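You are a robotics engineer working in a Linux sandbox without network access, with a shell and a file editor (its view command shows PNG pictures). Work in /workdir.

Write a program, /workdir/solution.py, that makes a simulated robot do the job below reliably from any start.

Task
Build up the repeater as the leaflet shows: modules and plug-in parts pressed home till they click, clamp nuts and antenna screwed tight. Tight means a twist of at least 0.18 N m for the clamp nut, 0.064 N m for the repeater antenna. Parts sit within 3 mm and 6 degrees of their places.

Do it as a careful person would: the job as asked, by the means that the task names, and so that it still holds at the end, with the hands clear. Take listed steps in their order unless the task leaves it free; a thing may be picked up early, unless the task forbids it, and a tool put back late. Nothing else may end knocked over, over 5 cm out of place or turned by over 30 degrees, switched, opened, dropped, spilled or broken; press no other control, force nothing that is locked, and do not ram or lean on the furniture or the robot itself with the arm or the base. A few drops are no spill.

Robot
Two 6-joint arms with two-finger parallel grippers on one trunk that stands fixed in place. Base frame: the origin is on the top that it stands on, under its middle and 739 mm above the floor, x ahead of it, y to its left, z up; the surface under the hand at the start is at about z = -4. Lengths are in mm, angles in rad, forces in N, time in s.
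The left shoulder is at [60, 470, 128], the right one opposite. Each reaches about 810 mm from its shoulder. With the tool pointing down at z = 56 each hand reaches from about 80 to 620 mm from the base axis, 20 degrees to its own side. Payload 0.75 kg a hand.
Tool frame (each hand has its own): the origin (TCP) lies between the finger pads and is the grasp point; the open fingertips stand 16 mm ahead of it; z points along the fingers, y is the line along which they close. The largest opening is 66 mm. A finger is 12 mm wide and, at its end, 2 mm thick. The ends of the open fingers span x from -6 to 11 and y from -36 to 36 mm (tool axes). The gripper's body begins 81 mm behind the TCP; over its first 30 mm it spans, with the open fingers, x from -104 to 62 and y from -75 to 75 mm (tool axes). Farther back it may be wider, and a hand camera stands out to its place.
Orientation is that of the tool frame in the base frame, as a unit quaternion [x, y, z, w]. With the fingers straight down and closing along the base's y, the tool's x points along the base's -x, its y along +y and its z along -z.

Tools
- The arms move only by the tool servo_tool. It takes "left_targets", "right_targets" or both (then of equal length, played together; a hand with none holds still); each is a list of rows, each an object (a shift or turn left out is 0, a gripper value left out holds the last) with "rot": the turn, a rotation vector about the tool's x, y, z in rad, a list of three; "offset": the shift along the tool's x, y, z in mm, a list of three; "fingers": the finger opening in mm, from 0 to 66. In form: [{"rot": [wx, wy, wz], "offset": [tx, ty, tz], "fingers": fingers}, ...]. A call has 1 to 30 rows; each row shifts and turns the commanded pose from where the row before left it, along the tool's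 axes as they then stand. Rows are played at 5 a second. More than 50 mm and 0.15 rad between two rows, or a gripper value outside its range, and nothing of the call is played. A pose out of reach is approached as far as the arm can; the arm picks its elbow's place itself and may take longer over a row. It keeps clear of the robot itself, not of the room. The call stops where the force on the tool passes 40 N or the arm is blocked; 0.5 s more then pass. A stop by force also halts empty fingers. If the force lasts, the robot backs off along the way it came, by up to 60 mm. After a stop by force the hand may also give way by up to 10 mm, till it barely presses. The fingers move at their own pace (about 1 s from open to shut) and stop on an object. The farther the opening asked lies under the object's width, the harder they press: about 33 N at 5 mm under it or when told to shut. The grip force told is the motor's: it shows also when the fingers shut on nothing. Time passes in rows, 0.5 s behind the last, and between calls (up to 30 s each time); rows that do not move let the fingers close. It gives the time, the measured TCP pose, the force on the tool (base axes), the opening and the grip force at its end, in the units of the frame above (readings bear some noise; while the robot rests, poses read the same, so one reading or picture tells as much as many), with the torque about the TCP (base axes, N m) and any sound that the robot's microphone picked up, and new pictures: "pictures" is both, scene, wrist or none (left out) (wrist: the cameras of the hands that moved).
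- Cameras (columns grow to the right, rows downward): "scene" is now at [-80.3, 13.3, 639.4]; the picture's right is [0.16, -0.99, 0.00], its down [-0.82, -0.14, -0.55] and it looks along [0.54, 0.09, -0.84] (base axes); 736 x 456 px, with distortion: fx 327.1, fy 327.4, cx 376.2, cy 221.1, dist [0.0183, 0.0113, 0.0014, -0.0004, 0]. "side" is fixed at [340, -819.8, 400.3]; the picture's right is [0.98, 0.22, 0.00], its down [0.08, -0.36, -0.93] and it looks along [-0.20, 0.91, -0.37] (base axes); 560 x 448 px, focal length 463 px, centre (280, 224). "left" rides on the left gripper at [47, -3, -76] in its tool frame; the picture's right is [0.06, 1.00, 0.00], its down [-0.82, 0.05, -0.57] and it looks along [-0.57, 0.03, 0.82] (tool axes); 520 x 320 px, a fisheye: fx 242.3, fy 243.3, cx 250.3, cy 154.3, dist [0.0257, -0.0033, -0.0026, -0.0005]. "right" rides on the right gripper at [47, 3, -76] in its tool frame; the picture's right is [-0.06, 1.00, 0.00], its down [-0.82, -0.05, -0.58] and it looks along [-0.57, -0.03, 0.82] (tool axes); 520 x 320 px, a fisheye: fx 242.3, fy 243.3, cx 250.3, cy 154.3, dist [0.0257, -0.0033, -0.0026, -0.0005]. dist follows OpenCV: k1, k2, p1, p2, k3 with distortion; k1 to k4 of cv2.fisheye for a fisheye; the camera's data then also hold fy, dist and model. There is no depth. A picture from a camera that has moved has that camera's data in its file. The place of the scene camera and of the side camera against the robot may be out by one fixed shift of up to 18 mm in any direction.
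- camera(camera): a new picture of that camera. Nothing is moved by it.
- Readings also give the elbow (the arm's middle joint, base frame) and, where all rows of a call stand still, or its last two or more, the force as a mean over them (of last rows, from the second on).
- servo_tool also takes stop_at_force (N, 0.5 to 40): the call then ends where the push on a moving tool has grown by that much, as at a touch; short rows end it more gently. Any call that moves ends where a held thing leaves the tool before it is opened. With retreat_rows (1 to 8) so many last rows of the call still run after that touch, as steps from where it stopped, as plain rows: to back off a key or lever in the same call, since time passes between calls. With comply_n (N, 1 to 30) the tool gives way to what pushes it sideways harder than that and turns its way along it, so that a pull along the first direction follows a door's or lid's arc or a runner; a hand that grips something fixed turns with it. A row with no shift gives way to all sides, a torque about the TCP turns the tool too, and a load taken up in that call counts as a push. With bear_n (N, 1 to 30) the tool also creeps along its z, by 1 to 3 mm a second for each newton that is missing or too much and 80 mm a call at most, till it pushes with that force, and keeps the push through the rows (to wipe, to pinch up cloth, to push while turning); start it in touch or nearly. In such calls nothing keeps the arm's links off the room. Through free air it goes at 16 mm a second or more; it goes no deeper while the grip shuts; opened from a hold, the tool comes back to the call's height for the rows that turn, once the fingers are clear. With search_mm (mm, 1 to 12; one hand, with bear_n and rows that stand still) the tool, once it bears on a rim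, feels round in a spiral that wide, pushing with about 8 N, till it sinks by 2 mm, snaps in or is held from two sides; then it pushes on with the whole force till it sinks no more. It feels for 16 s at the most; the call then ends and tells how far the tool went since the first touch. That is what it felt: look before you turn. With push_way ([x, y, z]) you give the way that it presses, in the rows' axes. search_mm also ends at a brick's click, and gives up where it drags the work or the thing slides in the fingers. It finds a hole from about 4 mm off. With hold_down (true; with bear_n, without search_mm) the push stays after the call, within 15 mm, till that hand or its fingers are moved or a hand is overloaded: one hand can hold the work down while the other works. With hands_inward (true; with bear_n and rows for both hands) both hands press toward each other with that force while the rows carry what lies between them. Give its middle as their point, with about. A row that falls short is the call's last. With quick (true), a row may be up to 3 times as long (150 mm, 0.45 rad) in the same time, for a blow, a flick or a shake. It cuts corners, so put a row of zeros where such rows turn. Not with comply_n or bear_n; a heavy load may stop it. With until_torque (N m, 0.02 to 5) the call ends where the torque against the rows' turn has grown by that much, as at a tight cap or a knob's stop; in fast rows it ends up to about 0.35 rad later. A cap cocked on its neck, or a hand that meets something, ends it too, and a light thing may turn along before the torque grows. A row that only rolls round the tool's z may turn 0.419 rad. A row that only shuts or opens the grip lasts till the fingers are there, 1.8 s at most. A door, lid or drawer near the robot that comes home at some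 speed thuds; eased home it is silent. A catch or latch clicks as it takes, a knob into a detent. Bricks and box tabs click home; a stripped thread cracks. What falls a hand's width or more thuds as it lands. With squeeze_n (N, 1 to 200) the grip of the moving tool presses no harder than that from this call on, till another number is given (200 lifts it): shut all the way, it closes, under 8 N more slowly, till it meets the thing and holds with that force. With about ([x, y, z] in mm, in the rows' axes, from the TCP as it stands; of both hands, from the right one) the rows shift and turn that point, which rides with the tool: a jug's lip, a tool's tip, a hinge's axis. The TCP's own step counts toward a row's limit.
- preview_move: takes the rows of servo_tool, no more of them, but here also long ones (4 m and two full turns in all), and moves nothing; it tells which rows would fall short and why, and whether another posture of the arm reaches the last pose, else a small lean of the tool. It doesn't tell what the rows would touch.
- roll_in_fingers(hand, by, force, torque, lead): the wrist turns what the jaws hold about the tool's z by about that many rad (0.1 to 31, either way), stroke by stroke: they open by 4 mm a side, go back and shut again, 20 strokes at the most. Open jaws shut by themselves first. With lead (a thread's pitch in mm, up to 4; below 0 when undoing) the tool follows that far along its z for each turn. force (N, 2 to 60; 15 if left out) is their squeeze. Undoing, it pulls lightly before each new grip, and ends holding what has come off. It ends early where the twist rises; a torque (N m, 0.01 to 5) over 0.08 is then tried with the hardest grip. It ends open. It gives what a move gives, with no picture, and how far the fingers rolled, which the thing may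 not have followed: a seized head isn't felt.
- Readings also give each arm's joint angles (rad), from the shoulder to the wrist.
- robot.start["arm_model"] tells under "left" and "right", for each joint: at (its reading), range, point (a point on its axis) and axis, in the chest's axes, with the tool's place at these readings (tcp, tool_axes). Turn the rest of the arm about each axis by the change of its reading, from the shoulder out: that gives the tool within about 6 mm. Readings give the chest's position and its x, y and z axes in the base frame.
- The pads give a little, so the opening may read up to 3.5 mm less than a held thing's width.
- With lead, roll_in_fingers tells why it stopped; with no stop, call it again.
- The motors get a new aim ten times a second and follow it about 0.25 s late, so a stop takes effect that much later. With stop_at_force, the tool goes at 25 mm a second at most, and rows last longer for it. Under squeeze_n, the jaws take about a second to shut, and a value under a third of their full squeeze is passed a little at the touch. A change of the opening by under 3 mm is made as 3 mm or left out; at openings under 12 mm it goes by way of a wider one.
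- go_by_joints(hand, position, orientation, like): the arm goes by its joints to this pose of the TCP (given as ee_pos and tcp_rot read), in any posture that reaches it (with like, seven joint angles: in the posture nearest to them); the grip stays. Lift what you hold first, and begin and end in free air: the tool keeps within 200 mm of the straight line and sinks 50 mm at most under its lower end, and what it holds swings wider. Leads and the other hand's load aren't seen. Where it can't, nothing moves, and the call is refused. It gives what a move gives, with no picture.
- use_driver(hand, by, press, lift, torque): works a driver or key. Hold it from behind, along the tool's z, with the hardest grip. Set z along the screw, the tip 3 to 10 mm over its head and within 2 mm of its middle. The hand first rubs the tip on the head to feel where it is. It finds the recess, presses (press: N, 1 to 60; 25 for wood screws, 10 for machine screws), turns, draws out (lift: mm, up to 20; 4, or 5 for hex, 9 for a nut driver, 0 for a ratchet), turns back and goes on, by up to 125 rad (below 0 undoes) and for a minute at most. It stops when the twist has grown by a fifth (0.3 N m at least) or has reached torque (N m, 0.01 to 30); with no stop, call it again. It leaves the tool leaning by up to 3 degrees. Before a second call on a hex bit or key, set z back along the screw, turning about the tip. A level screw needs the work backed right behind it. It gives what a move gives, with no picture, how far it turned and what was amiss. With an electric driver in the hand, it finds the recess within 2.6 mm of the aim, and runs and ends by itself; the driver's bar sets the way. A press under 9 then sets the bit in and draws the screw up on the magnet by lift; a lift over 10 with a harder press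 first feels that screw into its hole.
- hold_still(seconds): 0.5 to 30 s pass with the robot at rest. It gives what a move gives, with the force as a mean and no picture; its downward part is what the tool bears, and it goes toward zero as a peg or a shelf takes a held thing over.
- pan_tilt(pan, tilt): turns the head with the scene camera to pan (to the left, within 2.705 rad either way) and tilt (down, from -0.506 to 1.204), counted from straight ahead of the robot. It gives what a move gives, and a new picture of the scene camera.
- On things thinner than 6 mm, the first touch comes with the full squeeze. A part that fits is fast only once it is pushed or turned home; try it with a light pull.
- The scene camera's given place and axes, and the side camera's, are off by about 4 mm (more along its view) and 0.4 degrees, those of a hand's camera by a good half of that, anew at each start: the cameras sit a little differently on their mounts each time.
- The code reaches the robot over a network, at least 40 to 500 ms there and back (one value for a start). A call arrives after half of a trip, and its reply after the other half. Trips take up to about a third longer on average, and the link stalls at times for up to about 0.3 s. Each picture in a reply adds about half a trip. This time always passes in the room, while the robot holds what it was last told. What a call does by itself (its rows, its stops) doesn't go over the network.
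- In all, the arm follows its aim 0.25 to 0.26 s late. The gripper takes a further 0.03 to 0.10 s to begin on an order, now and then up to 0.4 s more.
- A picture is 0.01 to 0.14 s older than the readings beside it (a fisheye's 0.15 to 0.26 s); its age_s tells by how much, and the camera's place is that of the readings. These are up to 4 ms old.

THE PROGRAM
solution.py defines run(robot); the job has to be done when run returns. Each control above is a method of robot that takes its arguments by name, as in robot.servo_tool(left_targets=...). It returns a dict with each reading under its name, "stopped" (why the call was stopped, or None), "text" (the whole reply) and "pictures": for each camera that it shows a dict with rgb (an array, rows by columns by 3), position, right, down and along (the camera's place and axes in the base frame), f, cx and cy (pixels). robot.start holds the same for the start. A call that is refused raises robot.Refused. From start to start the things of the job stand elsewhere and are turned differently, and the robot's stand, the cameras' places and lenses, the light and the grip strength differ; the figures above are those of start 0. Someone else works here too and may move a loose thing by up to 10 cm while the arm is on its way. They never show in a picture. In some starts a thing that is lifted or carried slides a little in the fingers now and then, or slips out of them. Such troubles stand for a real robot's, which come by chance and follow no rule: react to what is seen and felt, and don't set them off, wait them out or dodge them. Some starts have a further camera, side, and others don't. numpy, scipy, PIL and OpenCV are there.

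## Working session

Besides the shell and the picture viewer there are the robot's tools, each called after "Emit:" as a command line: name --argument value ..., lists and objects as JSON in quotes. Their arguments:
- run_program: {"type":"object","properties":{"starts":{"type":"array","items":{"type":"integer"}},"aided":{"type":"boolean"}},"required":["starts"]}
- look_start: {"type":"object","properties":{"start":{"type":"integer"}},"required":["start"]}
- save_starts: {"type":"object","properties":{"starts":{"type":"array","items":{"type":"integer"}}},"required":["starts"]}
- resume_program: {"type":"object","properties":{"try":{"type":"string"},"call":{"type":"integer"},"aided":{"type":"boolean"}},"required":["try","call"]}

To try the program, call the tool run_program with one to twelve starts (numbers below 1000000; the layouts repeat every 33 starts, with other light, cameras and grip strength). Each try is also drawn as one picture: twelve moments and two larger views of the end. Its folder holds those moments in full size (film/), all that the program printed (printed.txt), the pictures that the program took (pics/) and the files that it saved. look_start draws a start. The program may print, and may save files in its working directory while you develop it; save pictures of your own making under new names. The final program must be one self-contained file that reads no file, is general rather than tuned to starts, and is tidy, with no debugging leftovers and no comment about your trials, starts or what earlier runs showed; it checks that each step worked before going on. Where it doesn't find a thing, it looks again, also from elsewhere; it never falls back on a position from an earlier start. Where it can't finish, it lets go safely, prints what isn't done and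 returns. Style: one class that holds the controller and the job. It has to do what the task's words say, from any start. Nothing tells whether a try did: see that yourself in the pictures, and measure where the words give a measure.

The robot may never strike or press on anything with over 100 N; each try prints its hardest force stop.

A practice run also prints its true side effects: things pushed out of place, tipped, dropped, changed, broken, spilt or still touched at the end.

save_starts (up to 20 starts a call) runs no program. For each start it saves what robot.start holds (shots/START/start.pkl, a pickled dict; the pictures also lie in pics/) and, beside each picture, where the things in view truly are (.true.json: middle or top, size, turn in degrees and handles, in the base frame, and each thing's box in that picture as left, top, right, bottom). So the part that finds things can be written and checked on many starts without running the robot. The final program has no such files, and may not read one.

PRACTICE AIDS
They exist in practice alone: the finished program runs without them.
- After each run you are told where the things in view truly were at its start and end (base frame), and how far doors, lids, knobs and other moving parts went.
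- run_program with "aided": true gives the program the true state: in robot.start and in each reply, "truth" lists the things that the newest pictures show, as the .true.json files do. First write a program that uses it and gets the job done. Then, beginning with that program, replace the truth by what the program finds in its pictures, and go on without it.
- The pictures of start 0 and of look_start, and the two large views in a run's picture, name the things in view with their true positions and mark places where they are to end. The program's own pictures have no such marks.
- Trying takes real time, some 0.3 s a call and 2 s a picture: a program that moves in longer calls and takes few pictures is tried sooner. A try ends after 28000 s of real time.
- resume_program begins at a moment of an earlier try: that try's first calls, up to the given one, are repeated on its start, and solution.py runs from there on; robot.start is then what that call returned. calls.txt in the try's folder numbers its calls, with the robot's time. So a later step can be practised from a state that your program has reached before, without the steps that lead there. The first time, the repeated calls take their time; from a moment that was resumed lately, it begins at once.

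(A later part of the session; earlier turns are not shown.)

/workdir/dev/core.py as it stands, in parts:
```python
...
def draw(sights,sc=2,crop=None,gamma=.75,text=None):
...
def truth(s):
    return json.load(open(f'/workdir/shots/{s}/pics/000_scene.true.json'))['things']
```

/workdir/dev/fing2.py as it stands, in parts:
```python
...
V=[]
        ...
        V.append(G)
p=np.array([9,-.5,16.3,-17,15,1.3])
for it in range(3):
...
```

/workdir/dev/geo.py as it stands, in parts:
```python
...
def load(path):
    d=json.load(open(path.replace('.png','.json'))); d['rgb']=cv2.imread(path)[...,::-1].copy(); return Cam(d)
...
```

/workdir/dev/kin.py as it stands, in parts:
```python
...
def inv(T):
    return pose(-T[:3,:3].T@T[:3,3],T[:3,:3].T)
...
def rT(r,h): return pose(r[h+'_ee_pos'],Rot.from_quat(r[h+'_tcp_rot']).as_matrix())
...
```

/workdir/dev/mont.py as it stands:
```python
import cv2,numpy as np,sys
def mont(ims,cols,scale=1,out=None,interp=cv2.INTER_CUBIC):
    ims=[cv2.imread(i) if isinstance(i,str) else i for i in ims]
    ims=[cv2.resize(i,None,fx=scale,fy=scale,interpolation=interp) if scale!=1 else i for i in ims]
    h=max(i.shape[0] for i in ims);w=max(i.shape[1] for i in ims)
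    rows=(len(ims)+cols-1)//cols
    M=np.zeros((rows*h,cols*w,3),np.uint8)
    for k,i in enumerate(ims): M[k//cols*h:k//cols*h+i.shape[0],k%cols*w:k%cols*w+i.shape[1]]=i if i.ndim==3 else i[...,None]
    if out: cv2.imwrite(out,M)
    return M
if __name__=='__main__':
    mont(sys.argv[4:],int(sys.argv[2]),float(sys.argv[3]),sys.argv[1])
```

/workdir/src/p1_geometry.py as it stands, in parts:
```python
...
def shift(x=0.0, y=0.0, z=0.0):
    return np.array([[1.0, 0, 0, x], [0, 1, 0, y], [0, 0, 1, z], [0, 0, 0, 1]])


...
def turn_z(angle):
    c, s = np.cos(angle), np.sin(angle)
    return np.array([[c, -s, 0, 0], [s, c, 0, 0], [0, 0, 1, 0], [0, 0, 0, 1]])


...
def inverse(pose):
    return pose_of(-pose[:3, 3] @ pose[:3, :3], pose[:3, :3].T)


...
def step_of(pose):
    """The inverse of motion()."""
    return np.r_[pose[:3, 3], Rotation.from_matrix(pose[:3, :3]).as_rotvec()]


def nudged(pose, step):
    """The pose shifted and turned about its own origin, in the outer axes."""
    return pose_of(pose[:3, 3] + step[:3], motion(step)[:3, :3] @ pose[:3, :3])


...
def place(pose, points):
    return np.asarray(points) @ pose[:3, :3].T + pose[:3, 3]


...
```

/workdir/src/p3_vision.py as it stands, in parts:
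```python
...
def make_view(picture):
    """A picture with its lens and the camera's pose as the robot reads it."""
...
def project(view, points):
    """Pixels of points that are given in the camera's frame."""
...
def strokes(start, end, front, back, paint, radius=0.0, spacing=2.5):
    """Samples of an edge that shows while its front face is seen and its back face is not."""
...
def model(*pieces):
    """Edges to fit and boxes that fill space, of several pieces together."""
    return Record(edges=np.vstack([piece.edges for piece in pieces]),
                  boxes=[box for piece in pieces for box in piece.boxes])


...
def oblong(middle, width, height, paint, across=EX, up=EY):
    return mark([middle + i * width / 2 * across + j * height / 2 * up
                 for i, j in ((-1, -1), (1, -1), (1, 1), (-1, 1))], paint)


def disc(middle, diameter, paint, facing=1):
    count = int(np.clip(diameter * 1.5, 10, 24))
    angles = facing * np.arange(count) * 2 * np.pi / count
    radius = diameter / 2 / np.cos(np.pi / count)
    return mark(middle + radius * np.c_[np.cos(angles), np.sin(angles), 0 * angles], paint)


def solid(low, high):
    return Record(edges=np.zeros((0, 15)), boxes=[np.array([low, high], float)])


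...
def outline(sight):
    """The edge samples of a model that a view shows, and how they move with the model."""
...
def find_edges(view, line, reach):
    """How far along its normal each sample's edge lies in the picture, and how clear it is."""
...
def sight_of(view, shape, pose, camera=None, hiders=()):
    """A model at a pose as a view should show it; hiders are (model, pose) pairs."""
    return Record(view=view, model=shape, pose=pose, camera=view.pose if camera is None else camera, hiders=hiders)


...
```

View /workdir/v/a.png

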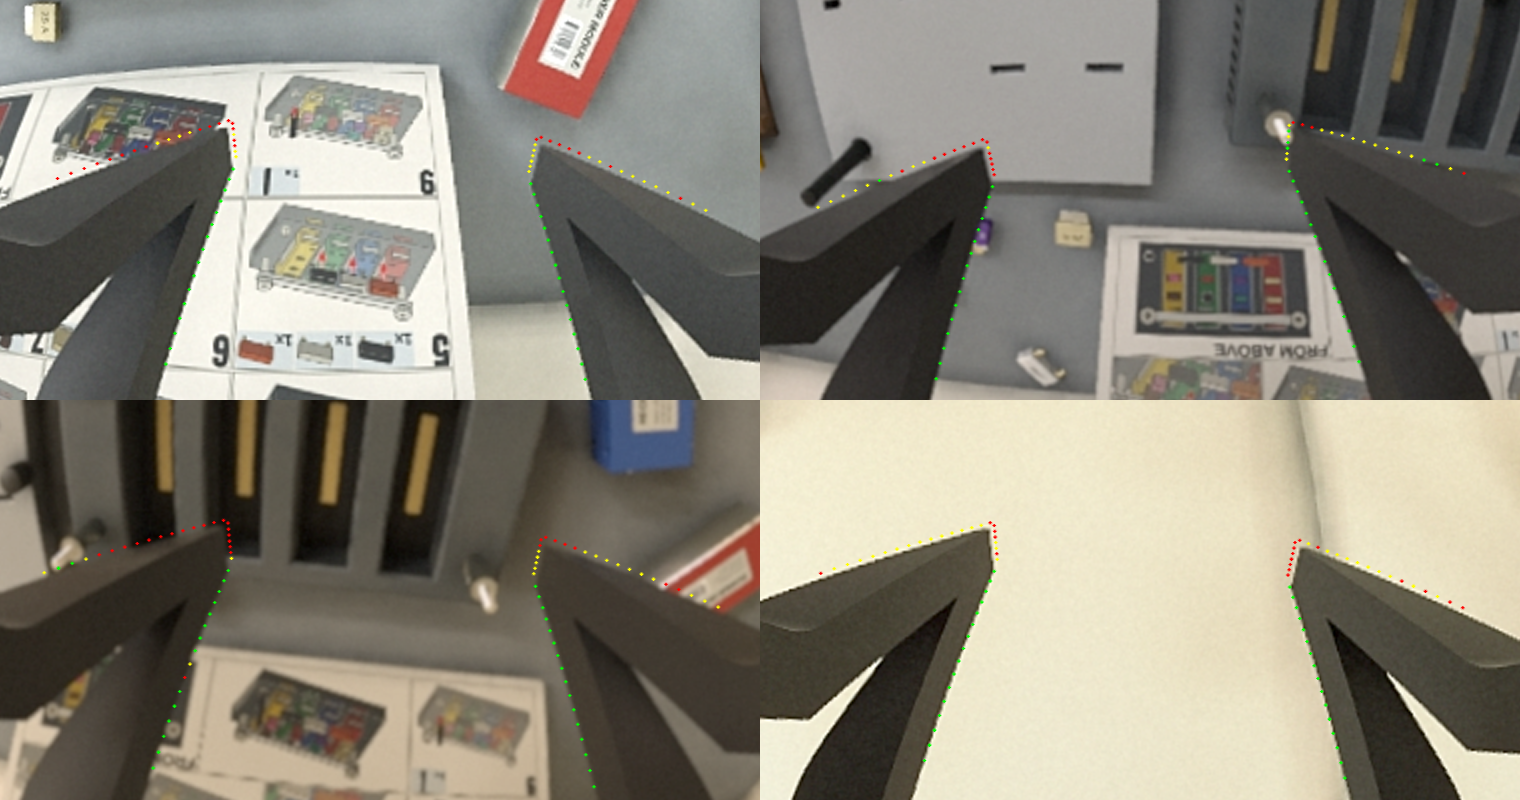

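```bash
cd /workdir/dev; cat > ba.py <<'EOF'
from core import *
def ba(groups,p,ps,X,xs,sights,reaches,verbose=True):
    """groups i with local params X[i] (prior sd xs, mean 0) and shared p (prior sd ps about start). sights(i,p,x)"""
    p0=p.copy();n=len(p);ps=np.broadcast_to(ps,n)
    for reach in reaches:
        H=np.diag(1/ps**2.);g=-(p-p0)/ps**2.;loc=[];sh=[];rms=[]
        for i in groups:
            m=len(X[i]);s_=xs(i) if callable(xs) else xs;Hh=np.zeros((n+m,n+m));gg=np.zeros(n+m)
            Hh[n:,n:]+=np.diag(1/np.array(s_)**2.);gg[n:]-=X[i]/np.array(s_)**2.
            S0=sights(i,p,X[i]);L0=[outline(s) for s in S0]
            D=[[outline(s) for s in sights(i,p+a[:n]*1e-6,X[i]+a[n:]*1e-6)] for a in np.eye(n+m)]
            f=t=0
            for k,(s,l) in enumerate(zip(S0,L0)):
                if not len(l.pixels) or any(len(d[k].pixels)!=len(l.pixels) for d in D):continue
                gap,c=find_edges(s.view,l,np.full(len(l.pixels),float(reach)))
                J=np.stack([dot(d[k].pixels-l.pixels,l.normals)*1e6 for d in D],1);wt=l.weights*c/(1+(gap/max(.7,.3*reach))**2)**(1 if reach>3 else 2)
                rms.append(np.sqrt((wt*gap**2).sum()/(wt.sum()+1e-9)))
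                f+=(l.weights*c*(abs(gap)<1.2)).sum();t+=l.weights.sum();wt=wt*2
                Hh+=J.T@(J*wt[:,None]);gg+=J.T@(gap*wt)
            sh.append(f/(t+1e-9));K=np.linalg.inv(Hh[n:,n:]);B=Hh[:n,n:]
            H=H+Hh[:n,:n]-B@K@B.T;g=g+gg[:n]-B@K@gg[n:];loc.append((K,B,gg[n:]))
        d=np.linalg.solve(H,g);p=p+d
        for i,(K,B,gl) in zip(groups,loc): X[i]=X[i]+K@(gl-B.T@d)
        if verbose: print(reach,np.percentile(sh,[5,50,95]),round(np.median(rms),2))
    return p,np.sqrt(np.diag(np.linalg.inv(H))),X,sh
def memo(f):
    C={}
    def g(*a):
        k=tuple(x.tobytes() if isinstance(x,np.ndarray) else x for x in a)
        if k not in C:
            if len(C)>600:C.clear()
            C[k]=f(*a)
        return C[k]
    return g
EOF
python3 - <<'EOF'
src=open('fing2.py').read()
a=src.index('V=[]');b=src.index('p=np.array([9')
open('fing3.py','w').write('''from ba import *
import kin
@memo
def finger(w,p):
    E=[]
    for s in (-1,1):
        f=lambda x,y,z:np.array([x,s*(w/2+y),z])
        A,Ao,B=f(p[0],p[6],p[2]),f(p[0],p[5],p[2]),f(p[1],p[6],p[7]);RB=f(p[3],p[8],-30);RA=f(p[9],p[4],-14)
        for a,b in ((RA,Ao),(A,B),(B,RB)):
            if s<0:a,b=b,a
            E.append(strokes(a,b,0*EX,0*EX,'dark',spacing=1.5))
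    return Record(edges=np.vstack(E),boxes=[])
'''+src[a:b]+'''
p=np.array([8.7,-.4,16.3,-17,13,1.8,0,16,4.6,12.5]);xs=[1.4,1.4,1.8,.003,.003,.003]
S=lambda i,p,x:[sight_of(v,finger(w,p),np.eye(4),nudged(v.pose,x)) for v,w in V[i]]
for it in range(2):
    X=[fit(lambda x:S(i,p,x),xs).x for i in range(len(V))]
    p,sd,X,sh=ba(range(len(V)),p,2.,X,xs,S,[7,5,4,3,2.5]);X=np.array(X)
    print(p,sd,X.mean(0)*[1,1,1,57,57,57],X.std(0)*[1,1,1,57,57,57])
for i in (16,80,17,81,24,82,25,83,38,84,39,85): print(X[i]*[1,1,1,57,57,57],round(sh[i],2))
print(X[:80:2].mean(0),X[1:80:2].mean(0))
mont([draw(S(i,p,X[i])[:1],2,(760,400)) for i in (0,82)],2,1,'../v/a.png')
''')
EOF
time python3 fing3.py
```

```text
7 [0.57 0.64 0.77] 1.09
5 [0.49 0.7  0.86] 0.74
4 [0.49 0.77 0.91] 0.51
3 [0.52 0.83 0.94] 0.28
2.5 [0.56 0.84 0.95] 0.22
[  8.13  -0.86  16.73 -16.33   6.28   2.1   -0.04  16.72   3.9   13.48] [0.3  0.19 0.29 0.23 0.43 0.52 0.07 0.29 0.08 0.26] [-0.   -0.33  0.   -0.03  0.    0.03] [1.9  1.29 2.61 0.08 0.04 0.07]
7 [0.69 0.83 0.93] 0.68
5 [0.75 0.86 0.97] 0.48
4 [0.78 0.88 0.99] 0.35
3 [0.79 0.89 0.99] 0.22
2.5 [0.75 0.88 0.98] 0.2
[  7.57  -1.04  16.23 -17.57   5.32   2.74  -0.04  16.28   4.5   13.59] [0.28 0.17 0.26 0.22 0.33 0.48 0.05 0.25 0.08 0.23] [ 0.01 -0.27  0.   -0.03  0.    0.03] [1.97 1.3  2.32 0.08 0.04 0.07]
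[ 1.3  -0.22  0.95 -0.13  0.01  0.07] 0.91
[ 1.15 -0.08  0.69 -0.23  0.01  0.06] 0.76
[ 0.82 -4.04  0.89  0.16 -0.    0.08] 0.95
[ 0.77 -3.71  0.76  0.09  0.02  0.03] 0.72
[-0.2  -0.06 -0.76  0.04 -0.04 -0.07] 0.87
[-0.34  0.17 -0.24  0.12 -0.01 -0.14] 0.85
[ 1.59  0.2  -2.95  0.02  0.03 -0.02] 0.98
[ 1.82 -0.09 -3.04  0.09  0.04 -0.1 ] 0.75
[ 0.8  -0.18  1.02 -0.16  0.01  0.1 ] 0.92
[ 0.62 -0.38  1.41 -0.27  0.03  0.09] 0.78
[-1.24 -0.43  3.72  0.01 -0.01  0.05] 0.85
[-1.36 -0.24  3.72 -0.04 -0.03  0.08] 0.76
[-0.65 -0.27  0.2  -0.   -0.    0.  ] [ 0.61 -0.21 -0.27 -0.    0.    0.  ]
real	0m8.003s
user	0m7.599s
sys	0m0.380s
```

View /workdir/v/a.png

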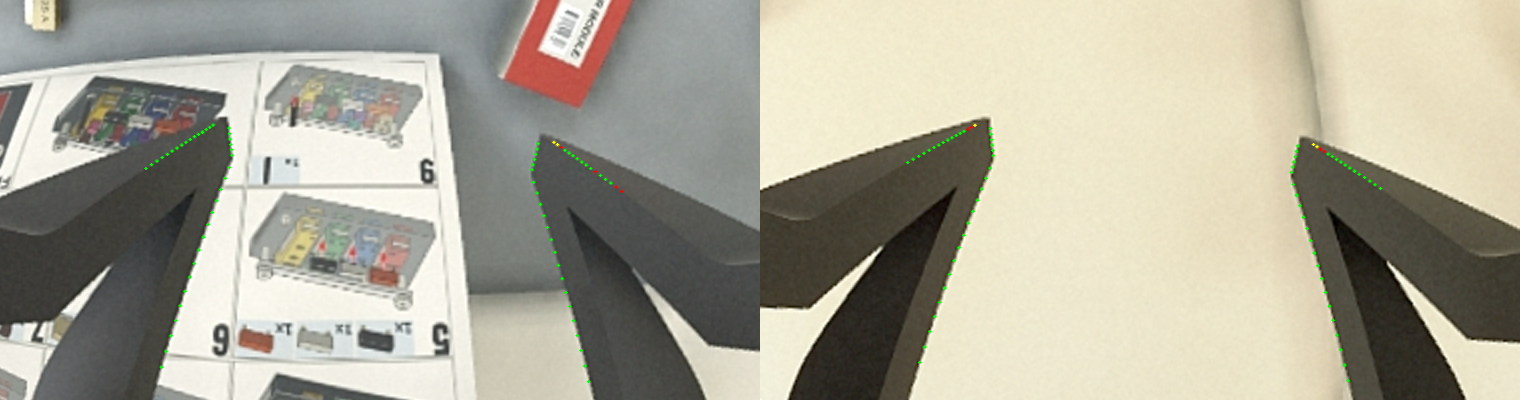

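```bash
cd /workdir/dev; sed -i 's/p=np.array(\[8.7,-.4,16.3,-17,13,1.8,0,16,4.6,12.5\]);xs=\[1.4,1.4,1.8/p=np.array([8.2,-1,16.3,-17.6,12.5,1.2,0,16.3,4.5,16.5]);xs=[1.8,1.4,2.3/' fing3.py; python3 fing3.py | grep -v '^[0-9]' | head -8; cat > geo1.py <<'EOF'
from ba import *
import kin
exec(open('fing3.py').read().split('V=[]')[0])
@memo
def chassis(p):
    W,D,H,pit,bw,bl,gz,gw,gl,gy,px,py,ph,pd,sh,sd,ax,ay,ah,ad,lz,lw,lh=p
    S=[]
    for k,c in enumerate(('red','blue','green','yellow')):
        x=(k-1.5)*pit
        S+=[oblong(np.array([x,0,H]),bw,bl,'dark'),oblong(np.array([x,gy,gz]),gw,gl,'gold'),oblong(np.array([x,-D/2,lz]),lw,lh,c,EX,EZ)]
    xs=[-135,-94.5,-61.5,-42.5,-9.5,9.5,42.5,61.5,94.5,135]
    S+=[solid((a,-74,0),(b,74,H)) for a,b in zip(xs[::2],xs[1::2])]+[solid((-135,-74,0),(135,-60.5,H)),solid((-135,60.5,0),(135,74,H))]
    for s in (-1,1): S+=[disc(np.array([s*px,py,ph]),pd,'light'),rod(sd,ph,sh,'light',s*px,py)]
    S+=[disc(np.array([ax,ay,ah]),ad,'light')]
    return model(*S)
PC=np.array([270,150,36,52,33.5,121.5,6,8,60,0,118,48,66,16,88,6,118,-50,46,20,29,32,8.]);NC='W,D,H,pit,bw,bl,gz,gw,gl,gy,px,py,ph,pd,sh,sd,ax,ay,ah,ad,lz,lw,lh'.split(',')
@memo
def tray(p):
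    W,D,H,px,py,lp,ld,cw,cd,fw,fd=p
    S=[oblong(np.array([0,0,H]),W,D,'light')]
    for k in range(4):
        x=(k-1.5)*px;S.append(oblong(np.array([x,-py/2,H]),cw,cd,'dark'))
        if k<3:S+=[disc(np.array([x+s*lp,-1.5*py,H]),ld,'dark') for s in (-1,1)]
        if k<2:S.append(oblong(np.array([x,py/2,H]),fw,fd,'dark'))
    return model(*S)
PT=np.array([240,208,20,60,52,17,6,14,7,22,4.5]);NT='W,D,H,px,py,lp,ld,cw,cd,fw,fd'.split(',')
def fmask(v,mount,w,grow=3):
    m=np.zeros(v.rgb.shape[:2],np.uint8)
    prof=[(16.3,-1,8.3,0,1.5),(-14,-12,16.5,3,13),(-40,-21.5,23,5.5,20),(-50,-25,28,6.5,21),(-62,-25,28,7,21),(-75,-25,24,7,21)]
    for s in (-1,1):
        for a,b in zip(prof,prof[1:]):
            P=np.array([(x,s*(w/2+y),r[0]) for r in (a,b) for x in r[1:3] for y in r[3:5]])
            cv2.fillConvexPoly(m,cv2.convexHull(project(v,place(inverse(mount),P)).round().astype(np.int32)),1)
    U,Vv=np.meshgrid(np.arange(m.shape[1]),np.arange(m.shape[0]));m[np.hypot(U-v.centre[0],Vv-v.centre[1])>265]=1
    v.clear=cv2.dilate(m,cv2.getStructuringElement(2,(2*grow+1,)*2))==0
if __name__=='__main__':
    ims=[];DB={}
    for run,s in (('006',8),('006',12),('006',19)):
        L=pickle.load(open(f'../runs/{run}_start{s}/log.pkl','rb'));k=[t for t in truth(s) if t['name']=='plan key'][0]
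        K=shift(*(np.array(k['centre'])-[0,0,31]))@turn_z(k['yaw']*DEG);T0=K@shift(-90,78)
        sc=make_view([e for e in L if e['tag']=='scene'][0]['pictures']['scene'])
        r=fit(lambda x:[sight_of(sc,tray(PT),T0,nudged(sc.pose,x))],[5,5,5,.008,.008,.008]);sx=r.x
        C0=T0@shift(-295,-22)
        r2=fit(lambda x:[sight_of(sc,chassis(PC),C0@shift(x[0],x[1])@turn_z(x[2]),nudged(sc.pose,sx))],[15,15,.03]);print(r.x,r.share,r2.x,r2.share)
        C0=C0@shift(*r2.x[:2])@turn_z(r2.x[2]);V=[]
        for h in kin.SH:
            for e in [e for e in L if e['tag']=='cal' and h in e['pictures']]:
                v=make_view(e['pictures'][h]);fmask(v,inverse(kin.rT(e,h))@v.pose,66,9)
                r=fit(lambda x:[sight_of(v,chassis(PC),C0,nudged(v.pose,x)),sight_of(v,tray(PT),T0,nudged(v.pose,x),[(chassis(PC),C0)])],[6,6,6,.045,.045,.045],5)
                V.append((h,e,v,r.x,r.share))
            print(h,np.array([a[4] for a in V[-24:]]))
        for h,e,v,x,sh in V[3::24]: ims.append(draw([sight_of(v,chassis(PC),C0,nudged(v.pose,x)),sight_of(v,tray(PT),T0,nudged(v.pose,x))],1.5,text=f'{sh:.2f}'))
        for a in V:a[2].slopes={}
        DB[s]=(sc,sx,C0,T0,V)
    pickle.dump(DB,open('/tmp/db.pkl','wb'));mont(ims,2,1,'../v/b.png')
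EOF
time python3 geo1.py
```

```text
[  8.59  -1.1   16.4  -17.57  14.93   2.46  -0.02  16.42   4.47  14.87] [0.23 0.21 0.29 0.25 0.37 0.42 0.05 0.29 0.07 0.22] [ 0.01 -0.29 -0.01 -0.03  0.    0.03] [1.9  1.29 2.3  0.09 0.04 0.11]
[  8.58  -1.09  16.37 -17.57  15.01   2.53  -0.02  16.38   4.48  14.84] [0.23 0.21 0.29 0.25 0.38 0.42 0.05 0.29 0.08 0.22] [ 0.   -0.3   0.   -0.03  0.    0.02] [1.9  1.33 2.27 0.09 0.04 0.11]
[ 1.14 -0.3   0.77 -0.11  0.01 -0.03] 0.84
[ 1.15 -0.24  0.89 -0.26 -0.01 -0.04] 1.0
[ 0.82 -4.16  0.91  0.19 -0.04 -0.06] 0.97
[ 0.84 -3.66  1.13  0.08 -0.    0.1 ] 1.0
[-0.23 -0.12 -0.71  0.03 -0.06 -0.1 ] 0.93
[-0.38  0.08 -0.17  0.11 -0.01 -0.21] 1.0
[ 1.31  2.86  6.08 -0.01 -0.    0.  ] 0.9491477476888148 [-3.99 16.11 -0.  ] 0.9017586318906363
left [0.68 0.87 0.77 0.7  0.65 0.7  0.7  0.75 0.74 0.84 0.87 0.72 0.89 0.81 0.73 0.61 0.84 0.85 0.87 0.78 0.79 0.7  0.67 0.57]
right [0.8  0.96 0.77 0.76 0.77 0.72 0.92 0.71 0.82 0.76 0.91 0.76 0.81 0.84 0.71 0.78 0.71 0.8  0.73 0.74 0.78 0.79 0.82 0.8 ]
[ 0.52  2.78  4.39 -0.01 -0.    0.  ] 0.9651531552594507 [-3.18 15.62  0.  ] 0.8926517171991644
left [0.7  0.85 0.91 0.79 0.73 0.72 0.89 0.9  0.75 0.69 0.86 0.86 0.67 0.58 0.85 0.75 0.75 0.68 0.76 0.69 0.72 0.85 0.69 0.58]
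right [0.77 0.93 0.71 0.94 0.87 0.72 0.78 0.87 0.74 0.77 0.79 0.79 0.82 0.84 0.81 0.75 0.77 0.77 0.84 0.63 0.81 0.69 0.67 0.83]
[ 1.38  4.83  5.36  0.   -0.    0.  ] 0.9728405084940207 [-4.24 14.3   0.  ] 0.902581056743766
left [0.76 0.71 0.77 0.75 0.71 0.74 0.69 0.75 0.73 0.75 0.9  0.73 0.88 0.91 0.77 0.89 0.83 0.83 0.74 0.62 0.87 0.87 0.89 0.77]
right [0.86 0.72 0.9  0.8  0.87 0.82 0.83 0.94 0.88 0.79 0.8  0.8  0.93 0.8  0.83 0.94 0.75 0.77 0.85 0.88 0.78 0.77 0.78 0.84]
real	0m17.175s
user	0m14.918s
sys	0m2.244s
```

View /workdir/v/b.png

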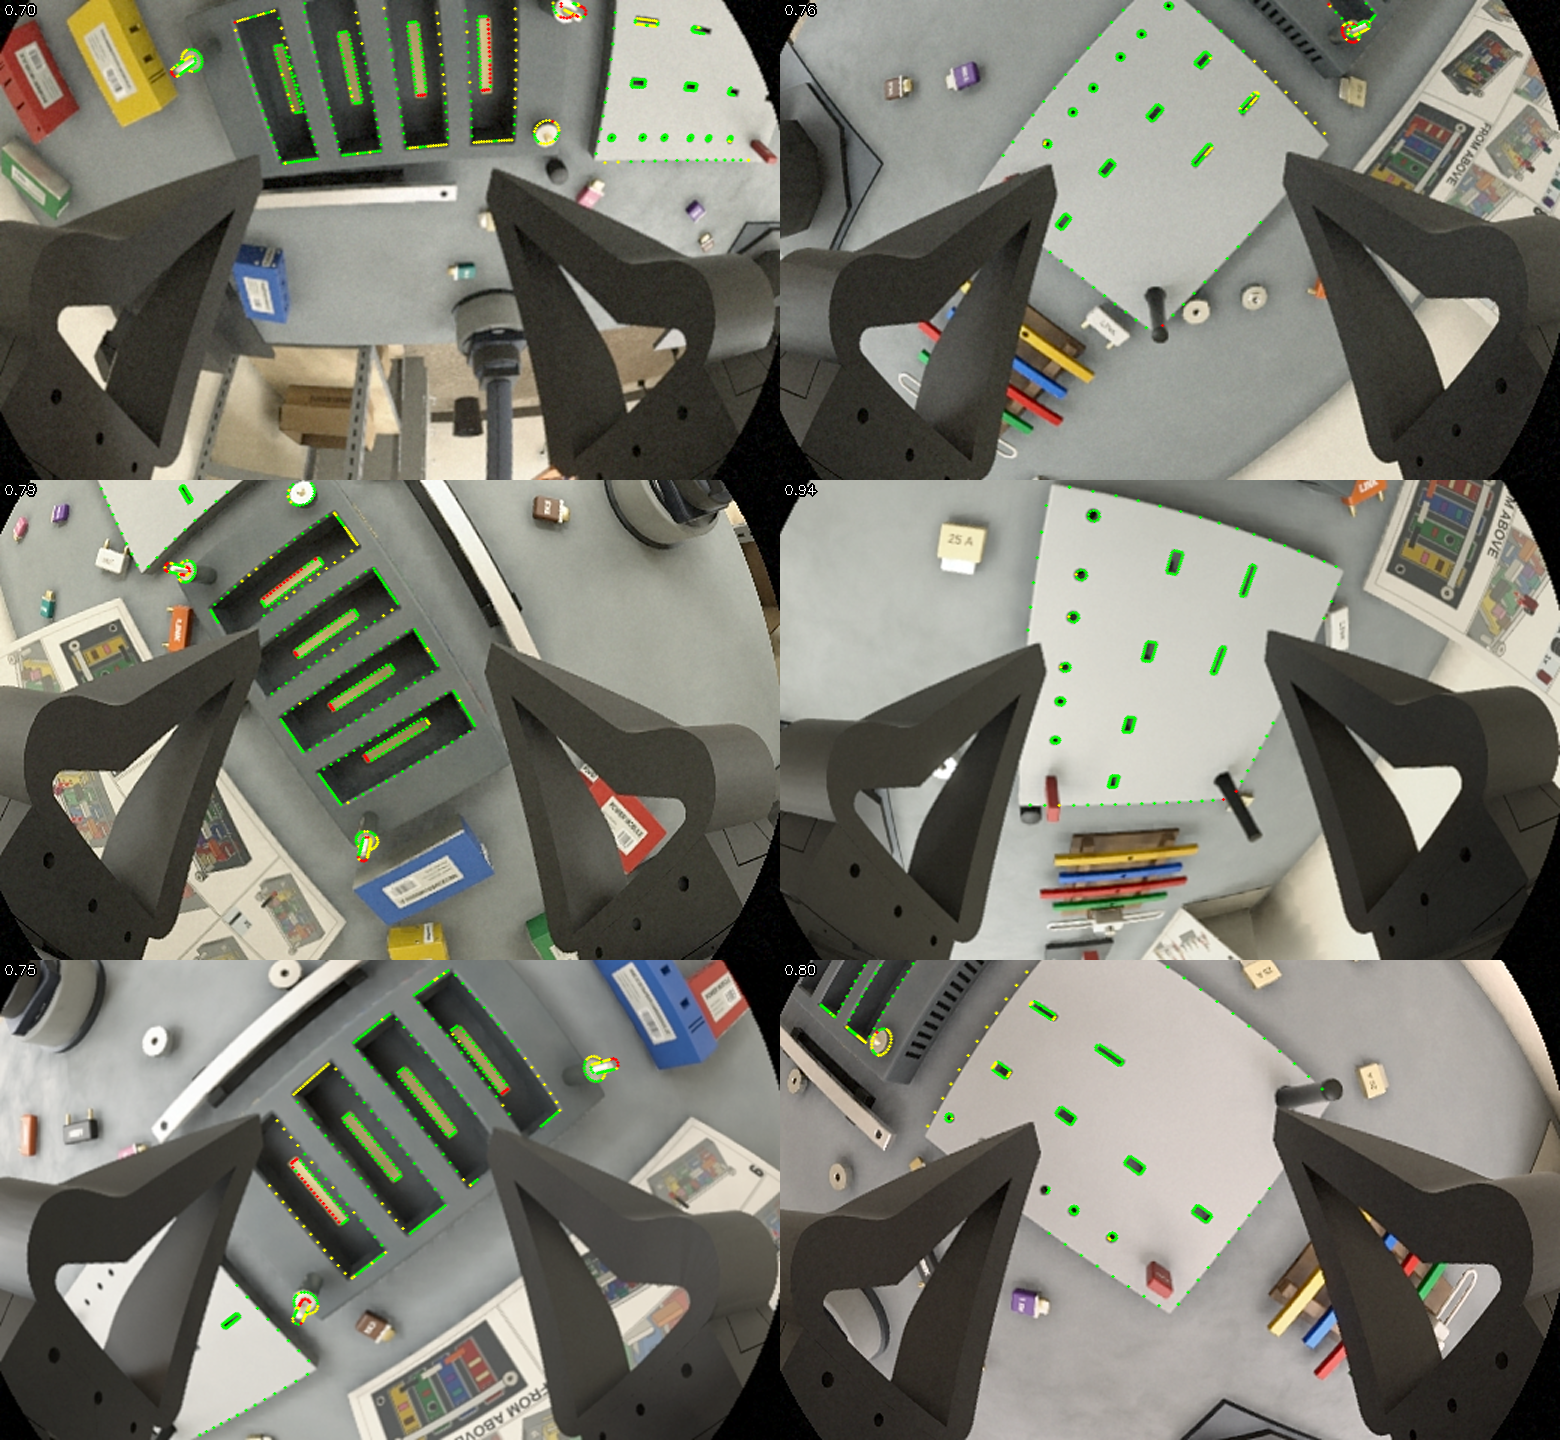

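```bash
cd /workdir/dev; cat > geo2.py <<'EOF'
from geo1 import *
DB=pickle.load(open('/tmp/db.pkl','rb'))
G=[];X=[]
for s,(sc,sx,C0,T0,V) in DB.items():
    G.append((s,sc,T0));X.append(sx)
    for h,e,v,x,sh in V: G.append((s,v,T0));X.append(x)
p=np.r_[PC,PT,-299,-6,0];a=len(PC);b=a+len(PT)
ps=np.full(len(p),4.);ps[a+2]=1e-3;ps[a+3]=1e-3;ps[-1]=.02
def S(i,p,x):
    s,v,T0=G[i];C0=T0@shift(p[-3],p[-2])@turn_z(p[-1]);c=nudged(v.pose,x)
    return [sight_of(v,chassis(p[:a].copy()),C0,c),sight_of(v,tray(p[a:b].copy()),T0,c,[(chassis(PC),C0)])]
p,sd,X,sh=ba(range(len(G)),p,ps,X,[20,20,20,.1,.1,.1],S,[6,4,3,2.5,2.5])
print({n:round(float(v),2) for n,v in zip(NC,p)});print({n:round(float(v),2) for n,v in zip(NT,p[a:])},p[-3:]*[1,1,57])
pickle.dump((p,X,sh),open('/tmp/ba.pkl','wb'))
mont([draw(S(i,p,X[i]),1.5,text=f'{sh[i]:.2f}') for i in np.argsort(sh)[:4]],2,1,'../v/b.png')
EOF
time python3 geo2.py; cat > kin1.py <<'EOF'
from geo1 import *
DB=pickle.load(open('/tmp/db.pkl','rb'));p,X,sh=pickle.load(open('/tmp/ba.pkl','rb'));i=0;R={}
for s,(sc,sx,C0,T0,V) in DB.items():
    print(s,'scene',X[i]*[1,1,1,57,57,57]);i+=1
    for h,e,v,x,_ in V:
        C=nudged(v.pose,X[i]);a=len(PC);C0=T0@shift(p[-3],p[-2])@turn_z(p[-1])
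        r=fit(lambda x:[sight_of(v,chassis(p[:a].copy()),C0,nudged(C,x)),sight_of(v,tray(p[a:-3].copy()),T0,nudged(C,x),[(chassis(PC),C0)])],[9,9,9,.1,.1,.1],0)
        R.setdefault((s,h),[]).append(({k:e[k] for k in e if k!='pictures'},v.pose,C,r.cov));i+=1
pickle.dump(R,open('/tmp/poses.pkl','wb'))
for k in list(R)[:2]:
    for e,P,C,cov in R[k][:14]:
        T=kin.rT(e,k[1]);M=inverse(T)@P
        print(k,kin.rq(e,k[1]),step_of(inverse(T)@C@inverse(M))*[1,1,1,57.3,57.3,57.3],np.sqrt(np.diag(cov))*[1,1,1,57,57,57])
EOF
python3 kin1.py
```

```text
6 [0.64 0.79 0.95] 0.75
4 [0.84 0.95 1.  ] 0.35
3 [0.87 0.96 1.  ] 0.28
2.5 [0.86 0.96 1.  ] 0.25
2.5 [0.86 0.95 0.99] 0.25
{'W': 270.0, 'D': 148.9, 'H': 40.99, 'pit': 51.59, 'bw': 33.76, 'bl': 121.48, 'gz': 15.05, 'gw': 8.56, 'gl': 60.18, 'gy': 0.86, 'px': 115.26, 'py': 46.74, 'ph': 73.67, 'pd': 13.9, 'sh': 91.54, 'sd': 4.98, 'ax': 116.84, 'ay': -48.94, 'ah': 52.34, 'ad': 18.25, 'lz': 35.48, 'lw': 32.49, 'lh': 12.08}
{'W': 239.48, 'D': 209.06, 'H': 20.0, 'px': 60.0, 'py': 53.01, 'lp': 17.0, 'ld': 6.58, 'cw': 14.16, 'cd': 7.09, 'fw': 22.18, 'fd': 5.02} [-299.14  -10.11   -0.04]
8 scene [ 1.51  6.47  7.44 -0.54 -0.03  0.08]
12 scene [-1.6   3.23  5.14 -0.45 -0.14  0.2 ]
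19 scene [ 2.1   7.52  8.8   0.17  0.02 -0.18]
(8, 'left') [-1.06  0.02  1.73  0.07  1.29 -0.01] [ 5.8   2.79 -2.22 -0.1   1.74 -2.12] [0.91 0.53 0.78 0.1  0.23 0.09]
(8, 'left') [-0.89 -0.44  2.09 -0.27  0.91 -2.42] [-7.53  5.32  0.9  -0.78 -0.92 -1.63] [3.27 2.97 2.02 0.54 0.63 0.23]
(8, 'left') [-0.78  0.01  1.68 -0.39  1.27 -1.7 ] [-2.46  4.3  -3.08 -2.27  0.15 -1.91] [1.8  1.28 0.74 0.24 0.38 0.1 ]
(8, 'left') [-0.87  0.54  0.86 -0.04  1.87  2.44] [-2.49 -7.71 -2.45  0.65 -2.14 -2.01] [1.29 0.77 0.62 0.14 0.29 0.08]
(8, 'left') [-1.18  0.53  1.19  0.29  1.71  1.45] [ 7.1  -6.4  -2.11  2.   -0.91 -1.82] [1.11 0.65 0.37 0.17 0.32 0.08]
(8, 'left') [-0.65 -0.14  1.75 -0.18  1.48  1.05] [ 3.96 -2.22 -0.34  1.99  0.27 -2.03] [1.55 0.45 1.12 0.13 0.32 0.08]
(8, 'left') [-1.18 -0.34  2.01  0.09  1.14 -0.54] [ 4.36  4.3   0.46 -1.39  1.15 -2.05] [1.28 1.17 1.41 0.23 0.29 0.15]
(8, 'left') [-0.93  0.45  1.08 -0.08  1.91 -0.21] [ 5.95  5.94 -3.52  0.24  1.89 -1.72] [1.74 1.06 0.69 0.21 0.39 0.09]
(8, 'left') [-1.06  0.52  1.1  -0.12  1.62 -1.24] [-0.05  7.9  -4.77 -1.76  0.6  -1.85] [1.23 0.67 0.63 0.13 0.33 0.08]
(8, 'left') [-1.12  0.22  1.36  0.27  1.7   1.08] [ 7.01 -5.59 -0.5   1.34  0.36 -2.25] [3.42 1.02 0.94 0.2  0.68 0.07]
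(8, 'left') [-1.21  0.17  1.32  0.3   1.75  0.8 ] [ 7.95 -2.61 -0.25  1.42  0.94 -1.94] [2.77 0.85 1.11 0.15 0.51 0.08]
(8, 'left') [-1.23  0.64  1.02  0.36  1.81  0.95] [ 9.12 -3.67 -1.63  1.62  0.39 -2.02] [1.32 0.64 0.4  0.16 0.36 0.07]
(8, 'left') [-1.19  0.64  0.7   0.43  2.14  1.27] [ 8.05 -6.8  -0.18  1.81 -0.46 -2.08] [3.75 1.5  0.53 0.26 0.7  0.08]
(8, 'left') [-0.87  0.47  1.05 -0.28  1.8  -1.26] [-0.31  7.79 -4.24 -1.76  0.88 -1.73] [1.69 0.81 0.44 0.15 0.36 0.07]
(8, 'right') [0.49 0.01 1.6  0.37 1.54 1.09] [ 7.04  1.04 -3.71 -3.27  1.24  0.29] [2.2  1.37 0.97 0.23 0.39 0.11]
(8, 'right') [ 1.35  0.02  1.73 -0.45  1.48  2.44] [ 11.26 -12.07  -4.77   0.73   3.13   0.33] [1.32 1.61 1.92 0.26 0.36 0.21]
(8, 'right') [ 0.48  0.15  1.45  0.14  1.45 -2.09] [-5.22 -7.64 -3.58  3.52 -1.37  0.46] [2.09 1.1  1.26 0.19 0.41 0.14]
(8, 'right') [0.61 0.22 1.32 0.31 1.65 1.32] [ 8.36 -0.79 -2.65 -2.87  1.98 -0.04] [2.   1.83 0.59 0.31 0.36 0.12]
(8, 'right') [0.4  0.22 1.52 0.64 1.67 1.13] [ 6.22 -0.44 -2.35 -3.47  1.49 -0.1 ] [1.64 0.9  0.65 0.16 0.3  0.1 ]
(8, 'right') [ 1.02  0.51  1.01 -0.25  1.68 -2.65] [ -3.37 -12.48  -2.27   3.69   0.2   -0.07] [1.41 0.74 0.39 0.14 0.32 0.1 ]
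(8, 'right') [0.63 0.38 1.23 0.1  1.83 0.04] [ 0.55  3.69 -0.46 -2.86 -2.28 -0.6 ] [1.84 2.14 0.85 0.44 0.38 0.15]
(8, 'right') [ 0.99  0.4   1.27 -0.25  1.62  0.93] [ 8.47  2.14 -1.62 -3.39  0.66  0.05] [0.84 0.61 0.39 0.11 0.22 0.1 ]
(8, 'right') [ 1.02 -0.18  1.79 -0.12  1.49  0.87] [ 9.53  5.48 -3.32 -3.3   0.15  0.34] [1.24 0.93 1.22 0.15 0.26 0.09]
(8, 'right') [ 0.38  0.16  1.62  0.2   1.41 -2.08] [-4.07 -7.15 -2.34  3.4  -1.62  0.54] [1.57 0.62 1.08 0.14 0.38 0.13]
(8, 'right') [ 0.52  0.27  1.55  0.17  1.37 -2.31] [-4.7  -8.86 -3.04  3.67 -0.48  0.57] [1.05 1.59 1.03 0.34 0.26 0.23]
(8, 'right') [ 0.98  0.55  1.06 -0.37  1.73 -1.3 ] [-8.64 -2.04 -0.73  1.24 -3.55 -0.46] [1.31 0.61 0.46 0.12 0.32 0.09]
(8, 'right') [ 1.11  0.16  1.7  -0.25  1.11  2.33] [ 9.69 -9.51 -4.13 -0.09  3.    1.23] [0.92 0.7  0.64 0.14 0.27 0.11]
(8, 'right') [ 1.11 -0.06  1.72 -0.42  1.4  -1.2 ] [-10.6   -1.83  -4.89   1.26  -3.46   0.46] [1.86 1.36 0.94 0.25 0.35 0.09]
real	1m24.022s
user	1m23.419s
sys	0m0.424s
```

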